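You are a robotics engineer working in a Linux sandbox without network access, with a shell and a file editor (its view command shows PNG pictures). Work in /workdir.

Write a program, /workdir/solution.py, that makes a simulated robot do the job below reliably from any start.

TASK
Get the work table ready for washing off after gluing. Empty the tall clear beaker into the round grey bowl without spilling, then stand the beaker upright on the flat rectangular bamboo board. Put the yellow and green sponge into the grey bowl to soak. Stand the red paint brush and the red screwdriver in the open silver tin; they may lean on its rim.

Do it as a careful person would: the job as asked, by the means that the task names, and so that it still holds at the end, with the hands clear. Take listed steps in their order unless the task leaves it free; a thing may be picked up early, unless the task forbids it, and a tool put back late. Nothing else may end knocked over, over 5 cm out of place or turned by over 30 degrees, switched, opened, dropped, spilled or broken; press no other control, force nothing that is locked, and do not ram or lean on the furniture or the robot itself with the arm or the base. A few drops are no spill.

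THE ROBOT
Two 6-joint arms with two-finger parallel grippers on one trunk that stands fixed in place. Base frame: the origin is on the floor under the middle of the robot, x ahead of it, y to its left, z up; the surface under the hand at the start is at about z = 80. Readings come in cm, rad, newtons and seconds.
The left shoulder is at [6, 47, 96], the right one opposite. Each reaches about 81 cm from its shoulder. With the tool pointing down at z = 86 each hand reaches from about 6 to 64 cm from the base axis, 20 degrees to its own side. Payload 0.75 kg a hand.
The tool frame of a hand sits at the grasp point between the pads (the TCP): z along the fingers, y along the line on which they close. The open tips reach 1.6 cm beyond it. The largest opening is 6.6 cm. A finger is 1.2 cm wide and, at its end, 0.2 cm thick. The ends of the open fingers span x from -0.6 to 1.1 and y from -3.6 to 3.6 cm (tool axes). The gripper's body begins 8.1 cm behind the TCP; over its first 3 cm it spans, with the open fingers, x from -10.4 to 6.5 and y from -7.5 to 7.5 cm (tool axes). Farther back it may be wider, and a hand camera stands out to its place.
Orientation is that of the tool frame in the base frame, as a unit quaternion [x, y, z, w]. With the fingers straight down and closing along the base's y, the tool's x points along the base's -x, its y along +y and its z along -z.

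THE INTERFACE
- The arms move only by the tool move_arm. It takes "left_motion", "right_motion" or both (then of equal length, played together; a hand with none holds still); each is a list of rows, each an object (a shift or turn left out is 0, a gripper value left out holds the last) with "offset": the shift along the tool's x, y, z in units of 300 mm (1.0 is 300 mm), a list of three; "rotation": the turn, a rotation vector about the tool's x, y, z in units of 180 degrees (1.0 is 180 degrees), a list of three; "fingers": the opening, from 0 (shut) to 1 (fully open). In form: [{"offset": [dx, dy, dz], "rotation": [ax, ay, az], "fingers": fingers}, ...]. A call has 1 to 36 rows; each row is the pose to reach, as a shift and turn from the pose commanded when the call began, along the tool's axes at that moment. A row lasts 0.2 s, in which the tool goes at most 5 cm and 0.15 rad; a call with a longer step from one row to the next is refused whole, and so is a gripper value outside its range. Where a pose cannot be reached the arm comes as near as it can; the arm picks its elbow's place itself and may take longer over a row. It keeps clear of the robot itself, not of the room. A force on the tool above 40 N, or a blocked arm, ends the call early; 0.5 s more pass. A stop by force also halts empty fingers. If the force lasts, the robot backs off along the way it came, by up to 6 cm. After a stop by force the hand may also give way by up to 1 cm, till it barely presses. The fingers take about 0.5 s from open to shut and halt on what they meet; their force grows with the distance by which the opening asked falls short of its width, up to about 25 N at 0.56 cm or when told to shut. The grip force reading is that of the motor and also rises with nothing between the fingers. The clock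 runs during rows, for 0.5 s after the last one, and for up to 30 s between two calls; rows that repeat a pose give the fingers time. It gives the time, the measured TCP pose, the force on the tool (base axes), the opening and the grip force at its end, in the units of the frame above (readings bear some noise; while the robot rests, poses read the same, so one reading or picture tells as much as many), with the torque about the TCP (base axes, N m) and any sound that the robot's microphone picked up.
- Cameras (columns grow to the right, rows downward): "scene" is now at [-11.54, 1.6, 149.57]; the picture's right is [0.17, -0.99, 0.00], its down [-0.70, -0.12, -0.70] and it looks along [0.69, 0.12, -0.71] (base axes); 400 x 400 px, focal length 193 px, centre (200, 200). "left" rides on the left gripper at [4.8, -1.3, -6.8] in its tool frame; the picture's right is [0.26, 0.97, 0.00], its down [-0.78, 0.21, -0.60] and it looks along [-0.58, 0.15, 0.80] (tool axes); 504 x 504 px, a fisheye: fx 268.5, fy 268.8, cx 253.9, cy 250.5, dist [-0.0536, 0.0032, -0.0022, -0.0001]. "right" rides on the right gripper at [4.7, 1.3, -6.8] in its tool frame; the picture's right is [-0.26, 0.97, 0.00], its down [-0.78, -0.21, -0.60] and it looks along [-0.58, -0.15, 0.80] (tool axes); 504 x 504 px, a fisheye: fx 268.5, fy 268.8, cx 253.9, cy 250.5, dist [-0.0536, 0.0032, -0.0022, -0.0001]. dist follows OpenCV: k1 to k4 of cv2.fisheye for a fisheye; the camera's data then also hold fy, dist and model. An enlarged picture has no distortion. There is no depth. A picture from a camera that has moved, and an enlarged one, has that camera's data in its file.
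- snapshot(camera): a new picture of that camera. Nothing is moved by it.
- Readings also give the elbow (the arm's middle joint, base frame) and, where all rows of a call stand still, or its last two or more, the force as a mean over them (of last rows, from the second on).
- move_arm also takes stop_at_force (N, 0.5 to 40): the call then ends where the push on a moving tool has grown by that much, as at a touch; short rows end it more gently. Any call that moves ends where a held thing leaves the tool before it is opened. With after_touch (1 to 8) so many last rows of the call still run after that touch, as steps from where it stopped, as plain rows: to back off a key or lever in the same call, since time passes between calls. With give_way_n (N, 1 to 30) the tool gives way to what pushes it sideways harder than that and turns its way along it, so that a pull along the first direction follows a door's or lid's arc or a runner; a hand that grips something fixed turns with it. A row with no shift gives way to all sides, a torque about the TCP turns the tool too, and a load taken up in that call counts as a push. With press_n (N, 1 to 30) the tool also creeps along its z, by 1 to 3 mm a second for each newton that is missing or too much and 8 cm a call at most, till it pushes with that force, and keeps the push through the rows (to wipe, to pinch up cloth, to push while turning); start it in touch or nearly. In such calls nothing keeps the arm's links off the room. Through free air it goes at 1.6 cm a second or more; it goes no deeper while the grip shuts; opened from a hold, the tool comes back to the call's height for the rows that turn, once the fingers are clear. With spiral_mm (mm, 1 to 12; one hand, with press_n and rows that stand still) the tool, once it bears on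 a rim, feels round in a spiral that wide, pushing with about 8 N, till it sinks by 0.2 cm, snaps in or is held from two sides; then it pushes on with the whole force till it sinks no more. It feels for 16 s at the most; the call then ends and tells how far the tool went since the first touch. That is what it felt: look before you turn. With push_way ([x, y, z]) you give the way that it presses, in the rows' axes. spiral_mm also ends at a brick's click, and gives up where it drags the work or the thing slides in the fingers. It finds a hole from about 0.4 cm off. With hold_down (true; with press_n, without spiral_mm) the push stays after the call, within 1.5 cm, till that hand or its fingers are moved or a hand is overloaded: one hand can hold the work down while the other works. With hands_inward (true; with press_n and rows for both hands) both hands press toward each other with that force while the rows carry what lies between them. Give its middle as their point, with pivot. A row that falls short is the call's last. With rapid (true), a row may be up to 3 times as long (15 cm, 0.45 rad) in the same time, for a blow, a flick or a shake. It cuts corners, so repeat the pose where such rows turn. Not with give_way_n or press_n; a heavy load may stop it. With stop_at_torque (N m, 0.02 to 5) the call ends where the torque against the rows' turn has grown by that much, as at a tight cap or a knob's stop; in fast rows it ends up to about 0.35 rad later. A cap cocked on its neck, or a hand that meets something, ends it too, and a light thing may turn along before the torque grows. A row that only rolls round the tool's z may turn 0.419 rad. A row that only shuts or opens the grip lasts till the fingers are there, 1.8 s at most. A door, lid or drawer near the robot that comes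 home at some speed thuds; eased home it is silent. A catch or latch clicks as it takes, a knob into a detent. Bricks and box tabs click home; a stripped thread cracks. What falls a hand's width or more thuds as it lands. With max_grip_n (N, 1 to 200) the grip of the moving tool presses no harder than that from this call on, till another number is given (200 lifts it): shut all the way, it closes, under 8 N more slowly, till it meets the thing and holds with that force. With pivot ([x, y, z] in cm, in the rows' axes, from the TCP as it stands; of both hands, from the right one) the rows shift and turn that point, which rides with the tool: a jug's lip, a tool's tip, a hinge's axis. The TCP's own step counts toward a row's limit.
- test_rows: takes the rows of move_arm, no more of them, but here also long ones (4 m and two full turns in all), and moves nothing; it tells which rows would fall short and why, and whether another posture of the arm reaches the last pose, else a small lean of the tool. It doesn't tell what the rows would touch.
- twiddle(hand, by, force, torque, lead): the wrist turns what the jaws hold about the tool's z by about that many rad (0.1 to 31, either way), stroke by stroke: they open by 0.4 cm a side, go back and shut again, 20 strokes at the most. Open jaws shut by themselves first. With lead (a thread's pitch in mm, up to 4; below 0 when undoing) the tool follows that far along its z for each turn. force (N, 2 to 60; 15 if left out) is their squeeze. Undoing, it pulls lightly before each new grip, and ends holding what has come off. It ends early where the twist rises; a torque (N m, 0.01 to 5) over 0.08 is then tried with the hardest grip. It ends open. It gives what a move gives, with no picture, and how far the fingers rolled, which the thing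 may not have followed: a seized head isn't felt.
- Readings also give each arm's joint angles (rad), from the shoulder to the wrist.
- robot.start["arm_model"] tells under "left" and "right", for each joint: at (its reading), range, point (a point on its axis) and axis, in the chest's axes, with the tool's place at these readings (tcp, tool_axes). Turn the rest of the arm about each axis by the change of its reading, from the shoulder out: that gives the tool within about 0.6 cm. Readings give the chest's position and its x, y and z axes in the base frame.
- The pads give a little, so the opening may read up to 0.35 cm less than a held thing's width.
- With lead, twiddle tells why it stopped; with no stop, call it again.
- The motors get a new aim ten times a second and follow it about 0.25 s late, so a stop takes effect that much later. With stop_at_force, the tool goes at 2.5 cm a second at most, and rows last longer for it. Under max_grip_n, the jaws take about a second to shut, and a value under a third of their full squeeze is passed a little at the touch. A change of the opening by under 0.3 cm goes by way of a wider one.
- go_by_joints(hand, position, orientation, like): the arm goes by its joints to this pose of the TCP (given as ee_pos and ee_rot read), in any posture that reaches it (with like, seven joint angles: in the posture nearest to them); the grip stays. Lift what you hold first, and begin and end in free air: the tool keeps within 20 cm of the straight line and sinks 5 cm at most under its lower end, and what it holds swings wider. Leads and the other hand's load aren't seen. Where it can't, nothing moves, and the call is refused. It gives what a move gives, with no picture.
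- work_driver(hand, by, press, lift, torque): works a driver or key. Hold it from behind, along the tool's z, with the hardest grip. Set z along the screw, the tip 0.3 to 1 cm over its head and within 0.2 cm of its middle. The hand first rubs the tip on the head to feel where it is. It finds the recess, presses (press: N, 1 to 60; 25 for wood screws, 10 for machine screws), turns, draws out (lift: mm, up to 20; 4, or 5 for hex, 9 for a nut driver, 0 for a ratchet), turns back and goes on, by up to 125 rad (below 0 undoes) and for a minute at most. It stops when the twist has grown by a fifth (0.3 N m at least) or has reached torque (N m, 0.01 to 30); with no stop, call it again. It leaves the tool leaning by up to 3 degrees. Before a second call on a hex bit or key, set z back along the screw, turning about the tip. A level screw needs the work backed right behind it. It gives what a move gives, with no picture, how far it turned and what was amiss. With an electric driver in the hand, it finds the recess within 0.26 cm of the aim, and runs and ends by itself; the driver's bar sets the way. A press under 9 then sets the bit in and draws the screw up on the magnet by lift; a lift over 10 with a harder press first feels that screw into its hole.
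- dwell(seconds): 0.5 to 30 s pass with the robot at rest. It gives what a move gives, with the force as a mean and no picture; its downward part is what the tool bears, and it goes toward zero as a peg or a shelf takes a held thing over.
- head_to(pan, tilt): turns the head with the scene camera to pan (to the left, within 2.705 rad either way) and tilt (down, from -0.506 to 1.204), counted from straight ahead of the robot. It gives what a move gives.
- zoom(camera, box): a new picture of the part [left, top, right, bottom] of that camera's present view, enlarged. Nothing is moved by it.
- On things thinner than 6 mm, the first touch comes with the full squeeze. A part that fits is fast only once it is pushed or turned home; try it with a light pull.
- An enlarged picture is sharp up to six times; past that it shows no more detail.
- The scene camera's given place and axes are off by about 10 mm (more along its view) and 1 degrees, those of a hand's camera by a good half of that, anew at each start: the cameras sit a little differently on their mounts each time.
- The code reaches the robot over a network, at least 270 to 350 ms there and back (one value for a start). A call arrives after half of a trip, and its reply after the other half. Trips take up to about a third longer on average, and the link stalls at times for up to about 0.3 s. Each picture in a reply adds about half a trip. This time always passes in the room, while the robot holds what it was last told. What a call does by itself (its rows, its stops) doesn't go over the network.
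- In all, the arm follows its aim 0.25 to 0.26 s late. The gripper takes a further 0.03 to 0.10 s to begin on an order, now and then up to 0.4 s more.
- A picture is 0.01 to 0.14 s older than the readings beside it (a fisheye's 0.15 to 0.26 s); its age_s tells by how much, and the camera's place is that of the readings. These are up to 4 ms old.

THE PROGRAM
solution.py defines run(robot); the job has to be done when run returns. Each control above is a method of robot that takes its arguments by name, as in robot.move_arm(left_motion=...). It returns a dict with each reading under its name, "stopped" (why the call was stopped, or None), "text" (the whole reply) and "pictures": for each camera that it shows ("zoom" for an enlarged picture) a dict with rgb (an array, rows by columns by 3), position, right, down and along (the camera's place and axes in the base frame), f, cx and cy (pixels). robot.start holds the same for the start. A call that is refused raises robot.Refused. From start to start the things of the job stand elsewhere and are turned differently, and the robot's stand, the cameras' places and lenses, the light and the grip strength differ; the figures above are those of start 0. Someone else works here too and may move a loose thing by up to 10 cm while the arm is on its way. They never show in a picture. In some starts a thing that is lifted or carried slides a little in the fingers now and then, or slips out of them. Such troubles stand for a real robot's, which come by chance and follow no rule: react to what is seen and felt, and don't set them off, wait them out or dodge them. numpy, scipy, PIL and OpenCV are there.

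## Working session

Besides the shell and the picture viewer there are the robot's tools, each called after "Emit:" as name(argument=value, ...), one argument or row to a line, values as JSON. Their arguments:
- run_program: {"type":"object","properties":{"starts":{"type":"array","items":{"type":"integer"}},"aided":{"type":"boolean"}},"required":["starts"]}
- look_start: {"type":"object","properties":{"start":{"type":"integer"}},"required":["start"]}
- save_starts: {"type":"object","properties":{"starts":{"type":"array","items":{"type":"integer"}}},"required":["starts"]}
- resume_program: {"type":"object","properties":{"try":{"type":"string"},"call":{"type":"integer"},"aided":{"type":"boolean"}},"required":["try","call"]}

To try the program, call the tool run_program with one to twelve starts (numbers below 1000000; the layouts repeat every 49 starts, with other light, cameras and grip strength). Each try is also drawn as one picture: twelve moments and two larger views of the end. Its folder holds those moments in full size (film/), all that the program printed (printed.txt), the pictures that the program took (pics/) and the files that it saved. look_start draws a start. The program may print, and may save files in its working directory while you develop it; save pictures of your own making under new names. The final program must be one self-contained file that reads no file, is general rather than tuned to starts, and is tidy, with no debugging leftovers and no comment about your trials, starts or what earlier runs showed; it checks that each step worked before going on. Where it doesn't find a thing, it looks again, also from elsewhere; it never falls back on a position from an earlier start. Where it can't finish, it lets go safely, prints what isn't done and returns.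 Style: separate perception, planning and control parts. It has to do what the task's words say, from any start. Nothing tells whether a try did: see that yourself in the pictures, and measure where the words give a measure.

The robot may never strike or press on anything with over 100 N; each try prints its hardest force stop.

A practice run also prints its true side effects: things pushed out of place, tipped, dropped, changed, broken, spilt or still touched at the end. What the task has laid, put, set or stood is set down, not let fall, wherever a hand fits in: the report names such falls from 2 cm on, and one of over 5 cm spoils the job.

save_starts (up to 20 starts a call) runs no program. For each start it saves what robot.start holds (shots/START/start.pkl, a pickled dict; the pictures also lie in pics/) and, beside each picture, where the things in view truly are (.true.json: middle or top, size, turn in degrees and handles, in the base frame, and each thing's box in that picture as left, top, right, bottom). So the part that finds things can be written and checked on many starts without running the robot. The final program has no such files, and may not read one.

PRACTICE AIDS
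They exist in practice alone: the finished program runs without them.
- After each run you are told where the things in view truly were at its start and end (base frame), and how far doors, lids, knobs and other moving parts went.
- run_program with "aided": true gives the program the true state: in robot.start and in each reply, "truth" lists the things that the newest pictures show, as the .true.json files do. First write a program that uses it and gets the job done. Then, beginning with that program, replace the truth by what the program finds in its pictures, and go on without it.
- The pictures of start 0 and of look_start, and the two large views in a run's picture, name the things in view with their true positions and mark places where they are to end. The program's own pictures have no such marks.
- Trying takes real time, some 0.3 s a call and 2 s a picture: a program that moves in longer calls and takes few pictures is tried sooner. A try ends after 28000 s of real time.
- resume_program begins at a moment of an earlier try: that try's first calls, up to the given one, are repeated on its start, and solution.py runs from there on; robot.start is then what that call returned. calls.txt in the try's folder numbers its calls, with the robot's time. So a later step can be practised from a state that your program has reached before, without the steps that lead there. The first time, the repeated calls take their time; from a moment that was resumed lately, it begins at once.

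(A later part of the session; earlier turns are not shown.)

```bash
cd /workdir; cat src/f_plan.py src/g_control.py
```

```text
# ======================================================================================
# Planning
# ======================================================================================

@dataclass
class Plan:
    """Postures that lead from free air to where the hand acts."""
    arm: ArmModel
    postures: list
    cost: float
    load: Thing                     # in the hand's frame
    width: float                    # of the open fingers
    cant: np.ndarray = None         # the hand's turn while it works its fingers past the sponge's edges
    hauls: bool = False             # the thing is slid along the table instead of being gripped

    @property
    def goal(self):
        return self.arm.pose(self.postures[-1])

    def above(self, height):
        """The postures down to this height above the goal."""
        return [q for q in self.postures if self.arm.pose(q)[0][2] > self.goal[0][2] + height - 0.01]


Grip = namedtuple("Grip", "spot cost shut gape")        # where along a thing, and the fingers' widths there

GRIPS = {
    BEAKER: [Grip(0.0, 0, 0.3, 4.0)],
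    SPONGE: [Grip(spot, 0.4 * abs(spot), 4.0, 6.6) for spot in (0.0, 1.3, -1.3, 2.2, -2.2)],
    BRUSH: [Grip(-4.8, 0, 2.0, 4.4), Grip(-2.2, 14, 1.2, 4.0), Grip(2.6, 16, 3.7, 6.0)],
    DRIVER: [Grip(-4.8, 0, 2.1, 4.8), Grip(-0.6, 14, 2.1, 4.8), Grip(4.2, 18, 0.5, 3.0)],
}
HOVER = {BEAKER: 5.8, SPONGE: 4.2, BRUSH: 3.5, DRIVER: 3.8}
POUR = ((40, 18.5), (50, 15.5), (60, 13.0), (70, 11.0), (80, 10.3), (90, 10.3), (100, 10.8), (110, 12.0))
NUDGE = (-0.65, 0.4, 1.3)           # the hand's way across the sponge: coming down, touching it, level again


def grip_on(load):
    """The listed grip that comes nearest to how a load is held."""
    return min(GRIPS[load.name], key=lambda grip: abs(grip.spot + load.middle @ load.axes[:, 0]))


def cheapest(options, work_out, enough=6, seconds=8.0):
    """The cheapest plan that `work_out` makes of the options, each of which begins with its least cost."""
    plans, deadline = [], time.process_time() + seconds
    for option in sorted(options, key=lambda option: option[0]):
        if len(plans) >= enough or any(plan.cost <= option[0] for plan in plans) or time.process_time() > deadline:
            break
        plan = work_out(*option[1:])
        if plan:
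            plans.append(replace(plan, cost=plan.cost + option[0]))
    return min(plans, key=lambda plan: plan.cost, default=None)


def stepped(arm, start, end, shift, turn):
    """Postures from one to the next, so close that the tool moves and turns by no more than given."""
    poses = [arm.pose(q) for q in np.linspace(start, end, 7)]
    count = 6 * max(max(np.linalg.norm(a[0] - b[0]) / shift, np.linalg.norm(vector_of(a[1].T @ b[1])) / turn)
                    for a, b in zip(poses, poses[1:]))
    return list(np.linspace(start, end, max(int(np.ceil(count - 0.05)), 1) + 1)[1:])


def rim_grips(beaker):
    """Ways to pinch the beaker's rim, as cost, TCP, tool axes and load."""
    for yaw, side, lean in product(np.arange(0, 360, 15) * DEG, (-1, 1), (0, 10, -10, 20, -20, 30, -30)):
        axes = rot_z(yaw) @ rot_y(np.pi - lean * DEG)
        tcp = at_height(beaker.middle + side * 4.2 * axes[:, 1], beaker.top - 2.5)
        yield abs(lean) / 8, tcp, axes, beaker.in_hand(tcp, axes)


def flat_grips(thing):
    """Ways to grip a lying thing across its length, as cost, TCP, tool axes and load."""
    if thing.name == SPONGE:
        turn_costs, depth = {0: 0, 180: 0}, thing.top - 2.5
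    else:
        turn_costs, depth = {0: 0, 10: 0.87, -10: 0.87, 180: 12}, TABLE + 0.1
    for grip, turn, lean, cant in product(GRIPS[thing.name], turn_costs, range(-42, 43, 6), (0, 6, -6, 12, -12)):
        tips = np.array(list(product((-0.6, 1.1), (-grip.gape / 2, grip.gape / 2), [ArmModel.TIP])))
        square = rot_z(np.pi * (turn != 180)) @ rot_y(np.pi - lean * DEG)
        axes = rot_z(thing.yaw + wrap(turn * DEG, np.pi)) @ rot_x(cant * DEG) @ square
        point = thing.place([grip.spot, 0, 0])
        tcp = at_height(point - axes @ [0.25, 0, 0.8], depth - (tips @ axes[2]).min())
        held = (rot_z(thing.yaw) @ square).T @ thing.axes
        load = Thing(thing.name, axes.T @ (point - tcp) * [1, 0, 1] - held[:, 0] * grip.spot, held)
        yield abs(lean) / 10 + abs(cant) / 3 + turn_costs[turn] + grip.cost, tcp, axes, load


class Planner:
    """Finds grips, and ways to move them, that keep clear of what stands on the table."""

    def __init__(self, scene, arms):
        self.scene = scene
        self.arms = arms

    def clearance(self, arm, postures, width, load=None, spare=None, low=True):
        """The least gap to anything. Fingers and load may touch `spare` and, if `low`, the table."""
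        balls = [arm.balls(q, width) for q in postures]
        middles, radii = np.array([middle for middle, _ in balls]), balls[0][1]
        working = np.arange(len(radii)) < len(ArmModel.FINGERS)
        if load is not None:
            skin = np.array([load.in_room(*arm.pose(q)).skin() for q in postures])
            middles = np.concatenate([middles, skin], axis=1)
            radii = np.append(radii, np.zeros(skin.shape[1]))
            working = np.append(working, np.ones(skin.shape[1], bool))
        gaps = np.where(working & low, np.inf, middles[..., 2] - self.scene.floor(middles))
        for name, thing in self.scene.things.items():
            if load is None or name != load.name:
                gaps = np.minimum(gaps, np.where(working & (name == spare), np.inf, thing.distance(middles)))
        return float((gaps - radii).min())

    @staticmethod
    def column(arm, tcp, axes, straight, rise, slant=(0, 0, 0)):
        """Postures from `rise` above a pose down to it, the last `straight` cm in a line; or None."""
        heights = [*np.arange(rise, straight + 0.5, -2.0), *np.linspace(straight, 0, int(straight / 1.3) + 2)]
        span = max(arm.span(tcp, axes), arm.span(tcp + slant + straight * UP, axes))
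        postures = []
        for height in heights[::-1]:
            point = tcp + height * UP + np.multiply(slant, min(height / straight, 1))
            postures.insert(0, arm.joints(arm.drawn_in(point, axes, span), axes))
            if postures[0] is None or span > arm.REACH:
                return None
        return postures

    def rated(self, arm, postures, load, gap, least=0.3):
        """A plan that costs the more the tighter it fits and the nearer the joints are to their stops."""
        if gap < least:
            return None
        strain = ramp(np.abs(postures).max(0)[[3, 5]], np.array([0.8, 2.85]), np.array([1.5, 3.0])).sum()
        stretch = max(arm.span(*arm.pose(min(postures, key=lambda q: q[2]))) - arm.EASY, 0) ** 2 / 2
        tightness = 4 * ramp(gap, 2.2, 0) ** 2 + 20 * max(0.3 - gap, 0)
        return Plan(arm, postures, tightness + strain + stretch, load, grip_on(load).gape)

    def route(self, arm, start, end, width, load):
        """Postures that join two in free air, going no higher than it takes to pass everything."""
        def raised(q, height):
            tcp, axes = arm.pose(q)
            return arm.joints(arm.drawn_in(tcp + height * UP, axes, arm.span(tcp, axes)), axes) if height else q

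        wanted = min(4.0 if load else 3.0, self.clearance(arm, [start, end], width, load, low=False) - 0.3)
        tried = []
        for first, last in sorted(product((0, 4, 8, 12, 18), repeat=2), key=sum):
            corners = [start, raised(start, first), raised(end, last), end]
            if all(q is not None for q in corners):
                way = [q for a, b in zip(corners, corners[1:]) for q in stepped(arm, a, b, 2.0, 0.15)]
                tried.append((self.clearance(arm, way, width, load, low=False), corners[1:]))
                if tried[-1][0] >= wanted:
                    break
        gap, corners = max(tried, key=lambda way: way[0])
        if gap < min(wanted, 1.0):
            raise Trouble("there is no free way for the arm")
        return corners

    def fetch(self, thing, use):
        """A plan to grip a thing for `use` or, where that is awkward, first to slide or carry it elsewhere.

        Only as a last resort may the hand brush against a neighbour.
        """
        def elsewhere(arm, load):
            return self.onto_table(arm, load, use)

        tight = partial(self.pick, least=-0.4)
        ways = [(0, self.pick, use), (8, self.pick, elsewhere), (40, tight, use), (48, tight, elsewhere)]
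        if thing.name == SPONGE:
            ways.append((3.5, self.haul, use))
        return cheapest(ways, lambda way, purpose: way(thing, purpose), seconds=60)

    def pick(self, thing, use, enough=40, least=0.3):
        """The best grip, by either hand, for which `use(arm, load)` finds a plan too."""
        def work_out(arm, tcp, axes, load):
            postures = self.column(arm, tcp, axes, HOVER[thing.name], 11.0)
            if postures is None:
                return None
            gap = min(self.clearance(arm, postures, grip_on(load).gape, spare=thing.name),
                      self.clearance(arm, postures[:-2], grip_on(load).shut, load) + 1.0)
            plan = self.rated(arm, postures, load, gap, least)
            if plan and thing.name == SPONGE:
                plan = self.with_cant(plan, gap)
            key = (arm.side, *load.middle.round(1), *load.axes[:, 0 if load.model.period else 2].round(2))
            if plan and key not in sequels:
                sequels[key] = use(arm, load)
            if not plan or not sequels[key]:
                return None
            roll = abs(postures[0][5] - sequels[key].postures[0][5])
            return replace(plan, cost=plan.cost + sequels[key].cost + 0.1 * roll)

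        sequels = {}
        grips = rim_grips(thing) if thing.name == BEAKER else flat_grips(thing)
        return cheapest([(cost, arm, *grip) for (cost, *grip), arm in product(grips, self.arms)], work_out, enough)

    def with_cant(self, plan, gap):
        """A plan to grip the sponge, completed by the better side to cant the hand to; or None."""
        arm, (tcp, axes) = plan.arm, plan.goal
        across, own = unit(at_height(axes[:, 1], 0)), np.arcsin(axes[2, 1])

        def work_out(angle):
            cant, side = np.cross(across, UP) * (angle - own), np.sign(angle) * across
            postures = [arm.joints(*arm.shifted(tcp, axes, NUDGE[stage] * side + rise * UP, share * cant))
                        for stage, rise, share in ((0, HOVER[SPONGE], 1), (0, 2.5, 1), (1, 2.5, 1), (2, 0, 0))]
            if any(q is None for q in postures):
                return None
            room = self.clearance(arm, postures, ArmModel.OPEN, spare=SPONGE) + 0.3
            entry = self.rated(arm, plan.postures + postures, plan.load, min(gap, room))
            return entry and replace(plan, cost=entry.cost, cant=cant)

        return cheapest([((17 - abs(angle)) / 4, angle * DEG + own / 3) for angle in (17, -17, 12, -12)
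                         if angle * own > -0.1], work_out)

    def haul(self, thing, use):
        """Press two fingertips on a thing near its far edge, and slide it to where it can be gripped for `use`."""
        def stroke(arm, way, length, pitch):
            spot = thing.middle - way / max(*np.abs(way @ thing.axes) / (thing.half - 1.0), 0.35)
            tcp, axes = self.hang(arm, ArmModel.TIP * UP, at_height(spot, thing.top - 0.6), pitch, 0)
            down = self.column(arm, tcp, axes, 3.0, 9.0)
            end = arm.joints(*arm.shifted(tcp, axes, length * way, (0, 0, 0)))
            if down is None or end is None:
                return None
            return self.rated(arm, down + [end], thing, self.clearance(arm, down + [end], 2.0, spare=thing.name))

        def work_out(arm, way, length):
            there = thing.nudged(length * way)
            if self.scene.floor(there.skin()).max() > TABLE or not self.scene.clear_of_others(there):
                return None
            plan = cheapest([(pitch / 100, arm, way, length, pitch * DEG) for pitch in range(10, 61, 10)], stroke)
            sequel = plan and Planner(self.scene.supposing(there), self.arms).pick(there, use, 10)
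            return sequel and replace(plan, cost=plan.cost + sequel.cost, width=2.0, hauls=True)

        return cheapest([((length - 5) / 12 + abs(turn) / 30, arm,
                          heading(bearing(arm.shoulder - thing.middle) + turn * DEG), length)
                         for arm, turn, length in product(self.arms, (0, 25, -25, 50, -50), (5, 8, 12))], work_out)

    def pour(self, arm, load):
        """Tip the beaker toward the robot with its lip, opposite the fingers, low over the bowl."""
        side = np.sign(load.middle[1])
        lip = load.place(UP * load.half) + [0, side * load.half[0], 0]
        bowl = self.scene.things[BOWL].middle
        aim = bowl + 1.6 * heading(bearing(bowl - arm.shoulder))

        def work_out(extra):
            postures = []
            for pitch, height in POUR:
                tcp, axes = self.hang(arm, lip, at_height(aim, TABLE + height + extra), pitch * DEG, -side * np.pi / 2)
                nearest = arm.drawn_in(tcp, axes)
                postures.append(arm.joints(nearest, axes))
                if postures[-1] is None or np.linalg.norm(nearest - tcp) > np.interp(pitch, (50, 60, 70), (30, 6, 3.5)):
                    return None
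            gap = self.clearance(arm, postures, grip_on(load).shut, load, low=False)
            return self.rated(arm, postures, load, gap, 1.0)

        return cheapest([(extra / 2, extra) for extra in (0, 1, 2, 3.5)], work_out)

    @staticmethod
    def hang(arm, point, place, pitch, roll):
        """The pose in the arm's plane that brings a point of the hand's frame to a place."""
        tcp = place
        for _ in range(4):
            tcp = place - arm.in_plane(tcp, pitch, roll) @ point
        return tcp, arm.in_plane(tcp, pitch, roll)

    def set_down(self, arm, load, poses, spare=None):
        """The best way to bring a load down to one of these poses, each given with its cost."""
        def work_out(pose):
            axes = pose.axes @ load.axes.T
            postures = self.column(arm, pose.middle - axes @ load.middle, axes, 5.0, 11.0)
            if postures is None:
                return None
            gap = min(self.clearance(arm, postures, grip_on(load).gape, spare=spare or load.name),
                      self.clearance(arm, postures, grip_on(load).shut, load, spare) + 0.8)
            return self.rated(arm, postures, load, gap)

        return cheapest(poses, work_out, 12)

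    def onto_board(self, arm, load):
        board = self.scene.things[BOARD]
        poses = []
        for x, y, roll in product((0, 2.5, -2.5, 4.5, -4.5), (0, 1.8, -1.8), np.arange(-150, 151, 15) * DEG):
            spot = board.place([x, y, 0])
            held = load.in_room(spot, arm.in_plane(spot, 0, roll - np.sign(load.middle[1]) * np.pi / 2))
            poses.append((abs(x) / 6 + abs(y) / 2 + abs(roll) / 4, Thing.lying(BEAKER, spot, held.yaw, on=board.top)))
        return self.set_down(arm, load, poses, BOARD)

    def pour_and_stand(self, arm, load):
        pour = self.pour(arm, load)
        stand = pour and self.onto_board(arm, load)
        return stand and replace(pour, cost=pour.cost + stand.cost)

    def into_bowl(self, arm, load):
        """Lay a load on the bowl's floor; the more the hand leans, the farther from the rim that it leans over."""
        bowl = self.scene.things[BOWL].middle
        held = load.in_room(bowl, arm.in_plane(bowl))
        poses = []
        for turn, slope in product(np.arange(-180, 180, 15) * DEG, np.array([0, 8, -8, 16, -16]) * DEG):
            flat = self.laid_flat(held, bowl, held.yaw + turn)
            pose = flat.nudged(turn=heading(flat.yaw + np.pi / 2) * slope)
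            lean = at_height(pose.axes @ load.axes[2], 0)
            rise = 0.6 + max(TABLE - pose.skin()[:, 2].min(), 2 * np.linalg.norm(lean))
            poses.append((abs(slope) * 5 + abs(turn) / 20, pose.nudged(2 * lean + rise * UP)))
        return self.set_down(arm, load, poses)

    @staticmethod
    def laid_flat(thing, place, yaw):
        """A thing laid on the table with the face up that is uppermost now."""
        roll = np.round(np.arctan2(thing.axes[2, 1], thing.axes[2, 2]) / (np.pi / 2)) * np.pi / 2
        return Thing.lying(thing.name, place, yaw, roll)

    def into_tin(self, arm, load):
        """Bring a tool's working end in through the middle of the tin and down to one side.

        The first tool is to lean away from the hand; the second goes where the first one's foot is.
        """
        tin = self.scene.things[TIN].middle
        tip, length = load.place([load.half[0], 0, 0]), load.axes[:, 0]
        if np.linalg.norm(tip) < MODELS[TIN].size[2] or length[0] < 0:      # held too short, or the wrong way round
            return None
        tools = self.scene.contents(TIN)
        alone = Planner(self.scene.without(tools), self.arms)
        side, radius = (tools[0].yaw, 2.1) if tools else (bearing(arm.shoulder - tin), 1.2)

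        def work_out(foot, lean, skew):
            pitch = np.pi / 2 - lean - np.arcsin(length[2])
            tcp, axes = self.hang(arm, tip, at_height(tin + foot, TABLE + 0.7), pitch, skew - bearing(length))
            postures = self.column(arm, tcp, axes, 9.0, 11.5, -0.7 * foot)
            if postures is None:
                return None
            gap = min(alone.clearance(arm, postures[-1:], grip_on(load).gape, spare=load.name),
                      alone.clearance(arm, postures, grip_on(load).shut, load))
            plan = self.rated(arm, postures, load, gap + 0.9, 1.1)
            return plan and replace(plan, cost=plan.cost + sum(self.crowding(plan, tool) for tool in tools))

        return cheapest([(abs(turn) / 45 + abs(lean - 10) / 12 + abs(skew) / 25,
                          radius * heading(side + turn * DEG), lean * DEG, skew * DEG)
                         for turn, lean, skew in product(range(-150, 181, 30), (10, 3, -6), (0, 9, -9))], work_out, 60)

    @staticmethod
    def crowding(plan, tool):
        """The cost of the hand's coming near a tool that stands in the tin."""
        middles, radii = plan.arm.balls(plan.postures[-1], plan.width)
        return 4 * max(1.0 - (tool.distance(middles) - radii).min(), 0) ** 2

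    def lookout(self, arm, point, facing):
        """A posture, well clear of everything, whose hand camera looks at a point from near a bearing."""
        def work_out(way, elevation, roll):
            axes = rot_z(way) @ rot_y(-np.pi / 2 - elevation) @ rot_z(roll) @ rot_y(8 * DEG)
            q = arm.joints(point + 36 * rot_z(way) @ rot_y(-elevation)[:, 0], axes)
            if q is None or q[0] < 0.1 or arm.chain(q)[1][0] > 52 or abs(q[4]) < 0.4:
                return None
            return self.clearance(arm, [q], ArmModel.OPEN, low=False) > 6 and Plan(arm, [q], abs(q[5]) / 20, None, 0)

        ways, rolls = np.arange(0, 360, 10) * DEG, np.arange(0, 360, 45) * DEG
        return cheapest([(abs(abs(wrap(way - facing)) - 0.7) + abs(elevation - 0.7), way, elevation, roll)
                         for way, elevation, roll in product(ways, (0.7, 0.9), rolls)], work_out, 10)

    def onto_table(self, arm, load, use=None):
        """Lay a load on a bare patch of the table; with `use`, so that it can then be gripped for that."""
        poses = []
        for spot, turn in product(self.scene.bare_spots(), np.arange(-180, 180, 30) * DEG):
            held = load.in_room(spot, arm.in_plane(spot))
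            pose = self.laid_flat(held, spot, held.yaw + turn)
            hand = pose.middle - pose.axes @ load.axes.T @ load.middle
            far = max(np.linalg.norm((hand - other.shoulder)[:2]) for other in (self.arms if use else [arm]))
            poses.append((max(far - 50, 0) / 5 + abs(turn) / 10, pose))

        def work_out(pose):
            plan = self.scene.has_room_for(pose) and self.set_down(arm, load, [(0, pose)])
            if plan and use:
                sequel = Planner(self.scene.supposing(pose), self.arms).pick(pose, use, 10)
                return sequel and replace(plan, cost=plan.cost + sequel.cost)
            return plan

        return cheapest(poses, work_out, 3)


# ======================================================================================
# Control
# ======================================================================================

BRISK, STEADY, SLOW, POURING = (2.6, 0.11), (1.5, 0.06), (0.6, 0.04), (0.5, 0.013)     # cm and rad a row


class Arm:
    """Drives one soft arm through postures, making up for its joints' friction and sag."""

    def __init__(self, robot, side):
        self.robot = robot
        self.side = side
        self.model = ArmModel(side)
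        self.read(robot.start)
        self.aim = self.q                       # the posture that the arm is meant to have
        self.command = None                     # the pose that it was last told, if that is known
        self.way = np.zeros(6)                  # the direction in which each joint last turned
        self.load = None                        # what it holds, in the hand's frame
        rest = np.array([24.0, 36.0 if side == "left" else -40.0, 114.0])
        self.rest = self.model.joints(rest, self.model.in_plane(rest))

    def read(self, reply):
        self.tcp = np.array(reply[f"{self.side}_ee_pos"], float)
        self.axes = Rotation.from_quat(reply[f"{self.side}_ee_rot"]).as_matrix()
        self.q = np.delete(np.array(reply[f"{self.side}_joint angles"], float), 2)
        self.width = reply[f"{self.side}_grip_width"]
        self.squeeze = reply[f"{self.side}_grasp_force"]
        self.upthrust = reply[f"{self.side}_wrist_force"][2]

    @property
    def aimed(self):
        return self.model.pose(self.aim)

    @property
    def tips(self):
        return self.tcp + ArmModel.TIP * self.axes[:, 2]

    @property
    def held(self):
        return self.load.in_room(self.tcp, self.axes)

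    @property
    def empty(self):
        return self.load is None or self.width < 0.3 * grip_on(self.load).shut or self.squeeze < 1.0

    @property
    def lag(self):
        """How far the hand is above where it is meant to be."""
        return self.tcp[2] - self.aimed[0][2]

    def jump(self, q):
        """Go to a posture through free air, or stay in it, in a way that makes the commanded pose known."""
        way = np.sign(q - self.q)
        tcp, axes = self.model.pose(q + self.lead(q, way))
        reply = self.robot.go_by_joints(hand=self.side, position=tcp.tolist(), like=np.insert(q, 2, 0).tolist(),
                                        orientation=Rotation.from_matrix(axes).as_quat().tolist())
        self.read(reply)
        self.way, self.aim, self.command = way, q, (tcp, axes)
        if reply["stopped"]:
            self.aim, self.command = self.q, None
            raise Trouble(f"the {self.side} arm {reply['stopped']}")

    def lead(self, q, way):
        """How far each joint's command has to be ahead of its aim."""
        tcp, axes = self.model.pose(q)
        reach = np.linalg.norm((tcp - 12 * axes[:, 2] - self.model.shoulder)[:2])
        friction = np.array([4, 8 + 0.32 * reach, 11, 4, 5, 4]) / 1000
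        sag = np.array([0, 0.78 * (reach - 14), 7, -3, 1, 0]) / 1000
        return friction * way - sag

    def play(self, postures, fingers=None, restarts=3, **options):
        """Send a row for each posture, and one more where the shoulder turns back."""
        if self.command is None:
            self.jump(self.q)
        states = [(self.aim, self.way)]
        for q in postures:
            aim, way = states[-1]
            turned = np.clip(way + (q - aim) / 0.004, -1, 1)
            if abs(turned[1] - way[1]) > 0.8:
                states.append((aim, way + 0.65 * (turned - way)))
            states.append((q, turned))
        for first in range(1, len(states), 36):
            batch, (origin, frame) = states[first:first + 36], self.command
            commands = [self.model.pose(q + self.lead(q, way)) for q, way in batch]
            rows = [{"offset": (frame.T @ (tcp - origin) / 30).tolist(),
                     "rotation": (vector_of(frame.T @ axes) / np.pi).tolist(),
                     **({} if fingers is None else {"fingers": float(fingers)})} for tcp, axes in commands]
            reply = self.robot.move_arm(**{f"{self.side}_motion": rows}, **options)
            (self.aim, self.way), self.command = batch[-1], commands[-1]
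            if not self.arrived(reply, restarts > 0):
                passed = np.argmin([np.abs(q - self.q).max() for q, _ in batch])
                rest = [q for q, _ in states[first + passed:]]
                self.play(stepped(self.model, self.q, rest[0], *SLOW) + rest[1:], fingers, restarts - 1, **options)
                return

    def arrived(self, reply, may_go_on):
        """Whether a call ran through. False if it was stopped for a harmless reason; else raises Trouble."""
        self.read(reply)
        stop = reply["stopped"] or ("is out of reach" if "out of reach" in reply["text"] else "")
        if stop:
            self.aim, self.command = self.q, None
        if self.load is not None and self.empty:
            raise Trouble(f"the {self.load.name} is no longer between the fingers")
        stretched = self.model.span(self.tcp, self.axes) > ArmModel.EASY - 1
        friction = "force" in stop and stretched and abs(self.upthrust) < 20
        if stop and not (may_go_on and (friction or "left the tool" in stop)):
            raise Trouble(f"the {self.side} arm {stop}")
        astray = np.linalg.norm(self.tcp - self.aimed[0])
        if astray > 3:
            raise Trouble(f"the {self.side} hand is {astray:.1f} cm from where it was sent")
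        return not stop

    def move(self, postures, pace, width=None):
        """Go through these postures; the fingers open to `width` on the way."""
        fine = np.array([self.aim] + [q for a, b in zip([self.aim, *postures], postures)
                                      for q in stepped(self.model, a, b, pace[0] / 4, pace[1] / 4)])
        rows = np.linspace(0, len(fine) - 1, (len(fine) + 2) // 4 + 1)[1:].round().astype(int)
        self.play(list(fine[rows]), None if width is None else width / ArmModel.OPEN)

    def shift(self, offset, pace=SLOW, turn=(0, 0, 0)):
        """Move the fingertips in a line, but for drawing the hand in where a long rise would stretch the arm."""
        postures, span = [], self.model.span(*self.aimed) + (1.0 if offset[2] > 5 else 6.0)
        for share in np.linspace(0, 1, int(np.linalg.norm(offset) / 2 + np.linalg.norm(turn) / 0.06) + 2)[1:]:
            tcp, axes = self.model.shifted(*self.aimed, share * offset, share * np.array(turn))
            postures.append(self.model.joints(self.model.drawn_in(tcp, axes, span), axes))
            if postures[-1] is None:
                raise Trouble(f"the {self.side} arm is at the end of its travel")
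        self.move(postures, pace)

    def touch_down(self, depth):
        """Sink in short steps, by `depth` at most, till the hand stops following."""
        usual = min(self.lag, 0.5)
        for _ in range(int(round(depth / 0.3))):
            self.shift(-0.3 * UP, (0.15, 0.04))
            if self.lag > usual + 0.33:
                self.ease_off()
                return
            usual = min(usual + 0.03, self.lag)

    def ease_off(self):
        """Take back the push with which the hand bears on something; of a light push a trace is left."""
        tcp, axes = self.aimed
        self.aim = self.model.joints(tcp + (self.lag - 0.1) * UP, axes)
        if self.aim is None or self.upthrust > 14:
            self.aim, self.way = self.q, np.zeros(6)
        self.play([self.aim] * 2)

    def grip(self, load):
        """Shut the fingers on a thing: hard, or on the sponge just enough to dent it."""
        width, force = (1.5, 6) if load.name == SPONGE else (0.0, 200)
        self.play([self.aim] * 5, width / ArmModel.OPEN, max_grip_n=force)
        for _ in range(5):
            before = self.width
            self.play([self.aim] * 2)
            if self.width > before - 0.3:
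                break
        self.load = load
        if self.empty:
            raise Trouble(f"the fingers shut without the {load.name} between them")

    def open(self, width):
        """Let go, easing the fingers apart."""
        self.load = None
        self.play([self.aim] * 2, min(self.width + 0.8, width) / ArmModel.OPEN)
        self.play([self.aim] * 3, width / ArmModel.OPEN, max_grip_n=200)
```

```bash
cd /workdir; cat src/a_geometry.py src/b_models.py src/d_find.py
```

```text
"""Clear the gluing table: empty the beaker, soak the sponge, stand the two tools in the tin.

Lengths are in cm, angles in rad, places in the robot's base frame.
Parts: geometry and models, perception, planning, control, and the job itself.
"""
import time
from collections import namedtuple
from dataclasses import dataclass, field, replace
from functools import partial
from itertools import combinations, product

import cv2
import numpy as np
from scipy.optimize import least_squares
from scipy.spatial.transform import Rotation

# ======================================================================================
# Geometry and models
# ======================================================================================

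TABLE = 80.0
DEG = np.pi / 180
UP = np.array([0.0, 0.0, 1.0])


class Trouble(Exception):
    """A step did not go as planned; the message tells what was seen or felt."""


def unit(v):
    v = np.asarray(v, float)
    return v / (np.linalg.norm(v, axis=-1, keepdims=True) + 1e-12)


def heading(angle):
    return np.array([np.cos(angle), np.sin(angle), 0.0])


def bearing(v):
    return float(np.arctan2(v[1], v[0]))


def wrap(angle, period=2 * np.pi):
    return (angle + period / 2) % period - period / 2


def at_height(point, z):
    return np.array([point[0], point[1], z], float)


def rot_x(a):
    c, s = np.cos(a), np.sin(a)
    return np.array([[1, 0, 0], [0, c, -s], [0, s, c]])


def rot_y(a):
    c, s = np.cos(a), np.sin(a)
    return np.array([[c, 0, s], [0, 1, 0], [-s, 0, c]])


def rot_z(a):
    c, s = np.cos(a), np.sin(a)
    return np.array([[c, -s, 0], [s, c, 0], [0, 0, 1]])


def tipped(toward, angle):
    """The turn that tips an upright thing's top by an angle toward a compass direction."""
    return rot_z(toward) @ rot_y(angle) @ rot_z(-toward)


def turn_of(vector):
    return cv2.Rodrigues(np.asarray(vector, float))[0]


def vector_of(turn):
    return cv2.Rodrigues(np.ascontiguousarray(turn))[0].ravel()


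def drum(low, low_radius, high, high_radius):
    """Corners of an upright cone section."""
    spokes = np.array([heading(a) for a in np.arange(0, 360, 15) * DEG])
    return np.vstack([spokes * r + UP * z for z, r in
                      zip(np.linspace(low, high, 4), np.linspace(low_radius, high_radius, 4))])


def slab(length, width, low, high, bevel):
    """Corners of a flat block with cut corners."""
    x, y = length / 2, width / 2
    quarter = [(x, 0), (x, y - bevel), (x - bevel, y), (x / 2, y), (0, y)]
    return np.array([(i * u, j * v, z) for (u, v), i, j, z in product(quarter, (-1, 1), (-1, 1), (low, high))])


def shank(colour, *sections):
    """Convex pieces of a long part, from its sections (place along it, half width, half height)."""
    angles = np.arange(22.5, 360, 45) * DEG
    rings = [np.column_stack([np.full(8, x), 1.08 * w * np.cos(angles), 1.08 * h * np.sin(angles)])
             for x, w, h in sections]
    return [(colour, np.vstack(pair)) for pair in zip(rings, rings[1:])]


@dataclass
class Model:
    """A kind of thing about its middle: size, convex parts by colour, and the ways it can lie."""
    size: tuple
    parts: list
    period: float = 0.0             # the turn after which it looks the same; 0 if it is round
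    foot_radius: float = 0.0        # of open vessels only
    rolls: tuple = (0.0,)
    least_match: float = 0.6


BEAKER, BOWL, BOARD, SPONGE = "beaker", "bowl", "board", "sponge"
BRUSH, DRIVER, TIN = "paint brush", "screwdriver", "tin"
HOLDER = {BEAKER: BOARD, SPONGE: BOWL, BRUSH: TIN, DRIVER: TIN}

MODELS = {
    BOWL: Model((14.4, 14.4, 6.0), [("slate", drum(-3, 6.3, 3, 7.15))], foot_radius=6.1),
    BOARD: Model((20.0, 14.0, 1.9), [("bamboo", slab(20, 14, -0.6, 0.95, 0.1))], np.pi),
    TIN: Model((7.3, 7.3, 8.5), [("dark", drum(4.25, 3.5, 4.25, 3.5)), ("steel", drum(-4.25, 3.6, 4.1, 3.6))],
               foot_radius=3.6, least_match=0.76),
    SPONGE: Model((9.0, 6.0, 3.2), [("green", slab(9, 6, 0.9, 1.6, 0.5)), ("yellow", slab(9, 6, -1.6, 0.9, 0.5))],
                  np.pi, rolls=(0.0, np.pi, np.pi / 2, -np.pi / 2)),
    BRUSH: Model((16.5, 3.8, 1.2),
                 shank("red", (-8.25, 0.35, 0.3), (-7.6, 0.8, 0.45), (-6.4, 1.0, 0.5), (-2.6, 0.55, 0.4),
                       (-1.4, 0.8, 0.45), (1.25, 1.7, 0.55))
                 + shank(None, (1.3, 1.85, 0.6), (3.9, 1.85, 0.6))
                 + shank("dark", (4.0, 1.85, 0.5), (6.1, 1.9, 0.45), (8.2, 1.9, 0.3)), 2 * np.pi),
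    DRIVER: Model((13.5, 2.3, 2.2),
                  shank("pink", (-6.75, 0.8, 0.8), (-6.2, 1.1, 1.1), (-1.2, 1.12, 1.12), (1.25, 0.9, 0.9))
                  + shank("thin", (1.5, 0.35, 0.35), (4.1, 0.27, 0.27), (6.7, 0.25, 0.25)), 2 * np.pi),
    BEAKER: Model((9.0, 9.0, 12.0), [("water", drum(-4.9, 3.7, -3.15, 3.8)), (None, drum(-6, 3.75, 6, 4.5))],
                  foot_radius=3.75),
}


@dataclass
class Thing:
    """A thing with its pose, in the base frame or, while it is held, in the hand's."""
    name: str
    middle: np.ndarray
    axes: np.ndarray

    @classmethod
    def lying(cls, name, place, yaw=0.0, roll=0.0, on=TABLE):
        axes = rot_z(yaw) @ rot_x(roll)
        return cls(name, at_height(place, on + np.abs(axes[2]) @ MODELS[name].size / 2), axes)

    @property
    def model(self):
        return MODELS[self.name]

    @property
    def half(self):
        return np.array(self.model.size) / 2

    @property
    def top(self):
        return self.middle[2] + np.abs(self.axes[2]) @ self.half

    @property
    def yaw(self):
        return bearing(self.axes[:, 0])

    def place(self, points):
        return self.middle + np.asarray(points) @ self.axes.T

    def skin(self):
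        return self.place(np.vstack([corners for _, corners in self.model.parts]))

    def nudged(self, shift=(0, 0, 0), turn=(0, 0, 0)):
        return Thing(self.name, self.middle + shift, turn_of(turn) @ self.axes)

    def in_hand(self, tcp, axes):
        return Thing(self.name, axes.T @ (self.middle - tcp), axes.T @ self.axes)

    def in_room(self, tcp, axes):
        return Thing(self.name, tcp + axes @ self.middle, axes @ self.axes)

    def apart_from(self, other):
        """How far its farthest point lies from where it does in another pose on the table."""
        turn = abs(wrap(self.yaw - other.yaw, self.model.period)) if self.model.period else 0.0
        return np.linalg.norm(self.middle - other.middle) + turn * self.half[0]

    def distance(self, points):
        """Distance of points from a vessel's wall, or from the box round any other thing."""
        local, half = (points - self.middle) @ self.axes, self.half
        if self.model.foot_radius:
            foot = np.array([self.model.foot_radius, -half[2]])
            wall = half[1:] - foot
            section = np.stack([np.hypot(local[..., 0], local[..., 1]), local[..., 2]], -1) - foot
            along = np.clip(section @ wall / (wall @ wall), 0, 1)
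            return np.linalg.norm(section - along[..., None] * wall, axis=-1)
        beyond = np.abs(local) - half
        return np.linalg.norm(np.maximum(beyond, 0), axis=-1) + np.minimum(beyond.max(-1), 0)


class ArmModel:
    """Kinematics and bulk of one arm; `q` are its six joint angles."""
    UPPER, FORE, HAND, BEND = 30.594, 30.0, 19.98, 0.1974
    EASY, REACH = 55.0, 59.0        # spans from shoulder to wrist; beyond EASY, friction reads as a high force
    OPEN, TIP = 6.6, 1.6
    LIMITS = np.array([[-1.9, 1.9], [-1.6, 1.2], [0.3, 3.0], [-1.5, 1.5], [-1.75, 2.15], [-3.0, 3.0]])
    FINGERS = np.array([(i * x, j * y, z, radius) for i, j, (x, y, z, radius) in product((-1, 1), (-1, 1), [
        (0.2, 0.25, 1.1, 0.5), (0.45, 0.4, -0.2, 0.75), (0.9, 0.7, -1.8, 0.95), (1.25, 0.95, -3.5, 1.25),
        (1.6, 1.15, -5.3, 1.5), (0.9, 1.15, -7.2, 1.6)])])
    BODY = np.array([(x, y, -9.6, 2.0) for x, y in product((-1.6, 1.6), (-6, -3, 0, 3, 6))]
                    + [(5.2, -1.5, -7.6, 1.9), (-5.5, 0, -12, 3), (-9.2, 0, -12.2, 3.2), (0, 0, -14, 4.2)])

    def __init__(self, side):
        self.side = side
        self.mirror = 1 if side == "left" else -1
        self.shoulder = np.array([6.0, 47.0 * self.mirror, 96.0])
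        self.signs = np.array([-self.mirror, 1, 1, -self.mirror, 1, -self.mirror])

    def chain(self, q):
        """Elbow, wrist, TCP and the tool's axes."""
        q = q * self.signs
        swing = rot_z(q[0])
        forearm = swing @ rot_y(q[1] + q[2])
        axes = forearm @ rot_z(q[3]) @ rot_y(q[4]) @ rot_z(q[5])
        elbow = self.shoulder + self.UPPER * swing @ rot_y(q[1] + self.BEND)[:, 2]
        wrist = elbow + self.FORE * forearm[:, 2]
        return elbow, wrist, wrist + self.HAND * axes[:, 2], axes

    def pose(self, q):
        return self.chain(q)[2:]

    def joints(self, tcp, axes):
        """The elbow-up posture with an unflipped wrist for a pose, or None."""
        wrist = tcp - self.HAND * axes[:, 2] - self.shoulder
        span = np.linalg.norm(wrist)
        if not 15 < span < self.REACH + 0.6:
            return None
        swing, slope = bearing(wrist), np.arccos(wrist[2] / span)
        upper = slope - np.arccos((self.UPPER ** 2 + span ** 2 - self.FORE ** 2) / (2 * self.UPPER * span))
        fore = slope + np.arccos((self.FORE ** 2 + span ** 2 - self.UPPER ** 2) / (2 * self.FORE * span))
        rest = (rot_z(swing) @ rot_y(fore)).T @ axes
        twist = wrap(bearing(rest[:, 2]), np.pi) if abs(rest[1, 2]) > 1e-7 else 0.0
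        rest = rot_z(-twist) @ rest
        q = self.signs * [swing, upper - self.BEND, fore - upper + self.BEND, twist,
                          np.arctan2(rest[0, 2], rest[2, 2]), np.arctan2(rest[1, 0], rest[1, 1])]
        return q if ((q > self.LIMITS[:, 0]) & (q < self.LIMITS[:, 1])).all() else None

    def span(self, tcp, axes):
        return np.linalg.norm(tcp - self.HAND * axes[:, 2] - self.shoulder)

    def drawn_in(self, tcp, axes, span=0.0):
        """The TCP, moved level toward the shoulder till the arm's span is this one or an easy one."""
        wrist = tcp - self.HAND * axes[:, 2] - self.shoulder
        level, span = at_height(wrist, 0), np.clip(span, self.EASY, self.REACH + 0.5)
        return tcp - max(np.linalg.norm(level) - np.sqrt(max(span ** 2 - wrist[2] ** 2, 0)), 0) * unit(level)

    def shifted(self, tcp, axes, offset, turn):
        """A pose moved, swinging along with the arm, and turned about the fingertips."""
        swung = rot_z(bearing(tcp + offset - self.shoulder) - bearing(tcp - self.shoulder)) @ axes
        turned = turn_of(turn) @ swung
        return tcp + offset + self.TIP * (swung - turned)[:, 2], turned

    def in_plane(self, tcp, pitch=0.0, roll=0.0):
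        """Tool axes with the fingers in the arm's plane, raised outward by `pitch` from straight down."""
        return rot_z(bearing(tcp - self.shoulder)) @ rot_y(np.pi - pitch) @ rot_z(roll)

    def balls(self, q, width):
        """Middles and radii of balls that cover the arm, those of the fingers first."""
        elbow, wrist, tcp, axes = self.chain(q)
        hand = np.vstack([self.FINGERS, self.BODY * [1, self.mirror, 1, 1]])
        hand[:len(self.FINGERS), 1] += np.sign(self.FINGERS[:, 1]) * width / 2
        links = np.vstack([np.linspace(wrist, elbow, 9), np.linspace(elbow, self.shoulder, 9)[1:5]])
        return (np.vstack([tcp + hand[:, :3] @ axes.T, links]),
                np.concatenate([hand[:, 3], np.full(len(links), 4.2)]))


# ======================================================================================
# Perception: things
# ======================================================================================

def colour_cast(images):
    """The colour that the white table has in these pictures, scaled to a mean of 1."""
    pixels = np.vstack([image[::3, ::3].reshape(-1, 3) for image in images]).astype(float)
    pixels = pixels[pixels.max(1) < 245]
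    pixels = pixels[pixels.min(1) > np.percentile(pixels.min(1), 80)]
    return np.median(pixels / pixels.mean(1, keepdims=True), axis=0)


def filled_in(shown, burnt):
    """A colour's map, with those burnt-out pixels counted in that its patches surround."""
    patches = (shown > 0.5).astype(np.uint8)
    for outline in cv2.findContours(patches, cv2.RETR_EXTERNAL, cv2.CHAIN_APPROX_SIMPLE)[0]:
        paint(patches, outline[:, 0], 1)
    return np.maximum(shown, patches * burnt)


def colour_maps(rgb, cast):
    """For each colour of the models, how well every pixel agrees with it (0 to 1)."""
    image = blurred(rgb / cast, 0.7) + 2
    light = image.mean(2) / np.percentile(image.min(2), 90)
    glare = np.mean(rgb.min(2) > 250)               # the more of the picture is burnt out, the paler the rest looks
    r, g, b = np.moveaxis(image, 2, 0)
    red, yellow = (r - g) / (r + g), (g - b) / (g + b)
    blue = blurred((b - r) / (b + r), 1.0)
    cyan = blurred(0.35 * yellow - red, 1.0) * ramp(np.hypot(red, yellow), 0.12, 0.09)
    cyan *= ramp(blurred(rgb[..., 0], 1.0), 252, 248)       # where red is burnt out, white looks cyan
    plain = ramp(np.hypot(red, yellow), 0.16, 0.09)
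    grey = ramp(light, 0.32, 0.4) * ramp(light - 0.17 * glare, 0.84, 0.76)
    reddish = ramp(red + 0.12 * glare * (rgb[..., 0] > 240), 0.16, 0.28) * ramp(yellow, 0.13, 0.08)
    rosy = ramp(blurred(yellow * reddish, 2) / (blurred(reddish, 2) + 1e-3), -0.005, -0.035)
    disc = cv2.getStructuringElement(cv2.MORPH_ELLIPSE, (11, 11))
    ridge = cv2.morphologyEx(light, cv2.MORPH_CLOSE, disc) - cv2.morphologyEx(light, cv2.MORPH_OPEN, disc)
    maps = {
        "red": reddish * (1 - 0.7 * rosy),
        "pink": reddish * (0.3 + 0.7 * rosy),
        "green": ramp(red, -0.05, -0.11) * ramp(yellow, 0.02, 0.06),
        "yellow": ramp(yellow, 0.08, 0.14) * ramp(np.abs(red - 0.015), 0.07, 0.045),
        "bamboo": ramp(yellow, 0.07, 0.12) * ramp(np.abs(red - 0.07), 0.09, 0.065) * ramp(light, 0.3, 0.4),
        "slate": ramp(cyan, 0.008, 0.02) * ramp(blue, 0.02, 0.04) * ramp(light, 0.25, 0.35),
        "water": filled_in(ramp(cyan, 0.011, 0.022) * ramp(light, 0.4, 0.55), rgb[..., 1] > 250),
        "dark": ramp(light, 0.48, 0.36) * ramp(np.hypot(red, yellow), 0.22, 0.14),
        "sodden": ramp(yellow - red, 0.04, 0.08),
        "robot": ramp(light, 0.6, 0.5) * ramp(np.hypot(red, yellow), 0.2, 0.12),
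        "steel": grey * ramp(np.abs(blue + 0.02), 0.07, 0.04) * plain,
        "thin": cv2.dilate(ramp(ridge, 0.07, 0.17) * plain, np.ones((3, 3), np.uint8)),
        "table": ramp(light, 0.55, 0.65) * ramp(np.abs(blue + 0.04), 0.08, 0.06),
        "tint": yellow,
    }
    return {name: values.astype(np.float32) for name, values in maps.items()}


def climb(score, steps, rounds):
    """The changes, one for each step size, that give the best score; by ever shorter strides."""
    best = np.zeros(len(steps))
    straight = np.eye(len(steps))
    slanted = [(a + sign * b) * 0.7 for a, b in combinations(straight, 2) for sign in (1, -1)]
    directions = straight, np.array(slanted)
    top = score(best)
    for scale in 0.5 ** np.arange(rounds):
        for sweep in range(10):
            before = top
            for stride in directions[sweep % 2] * steps * scale:
                for tried in (best + stride, best - stride):
                    value = score(tried)
                    if value > top:
                        best, top = tried, value
                        break
            if top == before and sweep:
                break
    return best


@dataclass
class Sighting:
    thing: Thing
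    match: float                    # how well its outlines and colours agree, where it can be seen
    seen: float                     # the share of it that can be seen

    @property
    def score(self):
        return self.match * self.seen ** 0.3

    @property
    def sure(self):
        return self.seen > 0.35 and self.match > self.thing.model.least_match


def best_of(sightings):
    return max(sightings, key=lambda sighting: sighting.score)


class View:
    """One picture, in which things are found by drawing their models and comparing colours."""

    def __init__(self, camera, cast):
        self.camera = camera
        self.colours = colour_maps(camera.rgb, cast)
        self.unblocked = np.ones(camera.rgb.shape[:2], np.uint8)
        self.counted = self.unblocked

    def pixels_per_cm(self, point):
        ends = self.camera.project([point, point + self.camera.axes[:, 0]])
        return float(np.linalg.norm(ends[1] - ends[0]))

    def block(self, middles, radii):
        """Take what is dark within these balls to be the robot, behind which nothing is seen."""
        robot = np.zeros_like(self.unblocked)
        for middle, radius in zip(middles, radii):
            centre = np.clip(self.camera.project(middle), -4000, 4000).astype(int)
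            cv2.circle(robot, centre.tolist(), int(min(radius * self.pixels_per_cm(middle), 400)), 1, -1)
        robot &= self.colours["robot"] > 0.5
        self.unblocked &= 1 - cv2.dilate(robot, np.ones((3, 3), np.uint8))

    def leave_out(self, things=(), wall_of=None):
        """From now on pay no heed to these things' pixels, nor to the near wall of a vessel."""
        covered = np.zeros_like(self.unblocked)
        if wall_of is not None:
            radius, _, rim = wall_of.half
            paint(covered, self.camera.project(wall_of.skin()), 1)
            paint(covered, self.camera.project(wall_of.place(drum(rim, radius, rim, radius))), 0)
        for thing in things:
            for colour, corners in thing.model.parts:
                if colour or thing.name != BEAKER:
                    paint(covered, self.camera.project(thing.place(corners)), 1)
        self.counted = self.unblocked & (1 - cv2.dilate(covered, np.ones((3, 3), np.uint8)))

    def compare(self, thing):
        parts = [(colour, thing.place(corners)) for colour, corners in thing.model.parts if colour]
        parts.sort(key=lambda part: -np.linalg.norm(part[1].mean(0) - self.camera.eye))
        outlines = [self.camera.project(corners) for _, corners in parts]
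        halo = int(np.clip(1.1 * self.pixels_per_cm(thing.middle), 3, 20))
        low = np.floor(np.vstack(outlines).min(0)).astype(int) - halo
        high = np.ceil(np.vstack(outlines).max(0)).astype(int) + halo
        first, last = np.maximum(low, 0), np.minimum(high, self.counted.shape[::-1])
        if (last <= first).any() or (high - low).max() > 800:
            return Sighting(thing, 0.0, 0.0)
        colours = sorted({colour for colour, _ in parts})
        drawing = np.zeros((high - low)[::-1], np.uint8)
        for (colour, _), outline in zip(parts, outlines):
            paint(drawing, outline - low, colours.index(colour) + 1)
        areas = np.bincount(drawing.ravel(), minlength=len(colours) + 1)
        drawing = drawing[first[1] - low[1]:last[1] - low[1], first[0] - low[0]:last[0] - low[0]]
        window = np.s_[first[1]:last[1], first[0]:last[0]]
        counted, spread = self.counted[window] > 0, np.ones((2 * halo + 1,) * 2, np.uint8)
        totals = np.zeros(3)
        for label, colour in enumerate(colours, 1):
            inside, shown = drawing == label, self.colours[colour][window]
            around = (cv2.dilate(inside.view(np.uint8), spread) > 0) & ~inside & counted
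            spill = shown[around].sum() / (np.count_nonzero(around) + 1) if colour not in ("thin", "steel") else 0
            inside &= counted
            totals += (np.array([shown[inside].sum() * (1 - spill), np.count_nonzero(inside), areas[label]])
                       / np.sqrt(areas[label] + 30))
        return Sighting(thing, totals[0] / (totals[1] + 1e-6), totals[1] / (totals[2] + 1e-6))

    def refine(self, thing, rounds=5):
        """The best sighting near a pose, sliding and turning it on the table."""
        def moved(change):
            return thing.nudged(rot_z(thing.yaw) @ at_height(change, 0), UP * change[2:].sum())

        steps = [0.8, 0.8] + [8 * DEG] * bool(thing.model.period)
        return self.compare(moved(climb(lambda change: self.compare(moved(change)).score, steps, rounds)))

    def either_way_round(self, thing, pivot):
        """Sightings near a pose and, where the thing's ends differ, swung round about a place along it."""
        near = self.refine(thing, 2)
        if thing.model.period <= np.pi:
            return [near]
        return [near, self.refine(near.thing.nudged(2 * pivot * near.thing.axes[:, 0], np.pi * UP), 2)]

    def search(self, name):
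        """The best sighting of a thing anywhere on the table in this picture."""
        model = MODELS[name]
        grid = np.stack(np.meshgrid(np.arange(20.0, 80), np.arange(-70.0, 71), indexing="ij"), -1)
        best = Sighting(None, 0.0, 0.0)
        for roll in model.rolls:
            main = 1 if roll else 0
            colour = model.parts[main][0]
            patch = Thing.lying(name, (0, 0), 0, roll).place(np.vstack([c for k, c in model.parts if k == colour]))
            spot = (patch.min(0) + patch.max(0)) / 2
            pixels = self.camera.project(np.dstack([grid, np.full(grid.shape[:2], spot[2])]))
            shown = sample(blurred(self.colours[colour] * self.counted, 2), pixels)
            size = np.sqrt(np.ptp(patch[:, 0]) * np.ptp(patch[:, 1]))
            blobs = blurred(shown, size / 3) - blurred(shown, size / 1.5)
            peaks = np.argwhere((blobs == cv2.dilate(blobs, np.ones((5, 5), np.uint8))) & (blobs > 0.1))
            for peak in sorted(map(tuple, peaks), key=lambda peak: -blobs[peak])[:4]:
                yaws = np.arange(0, model.period or 0.1, 15 * DEG)
                start = best_of(self.compare(Thing.lying(name, grid[peak] - (rot_z(yaw) @ spot)[:2], yaw, roll))
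                                for yaw in yaws)
                if start.score > 0.25:
                    best = best_of([best, *self.either_way_round(start.thing, spot[0])])
            if best.score > 0.8:
                break
        return self.refine(best.thing) if best.thing else best
```

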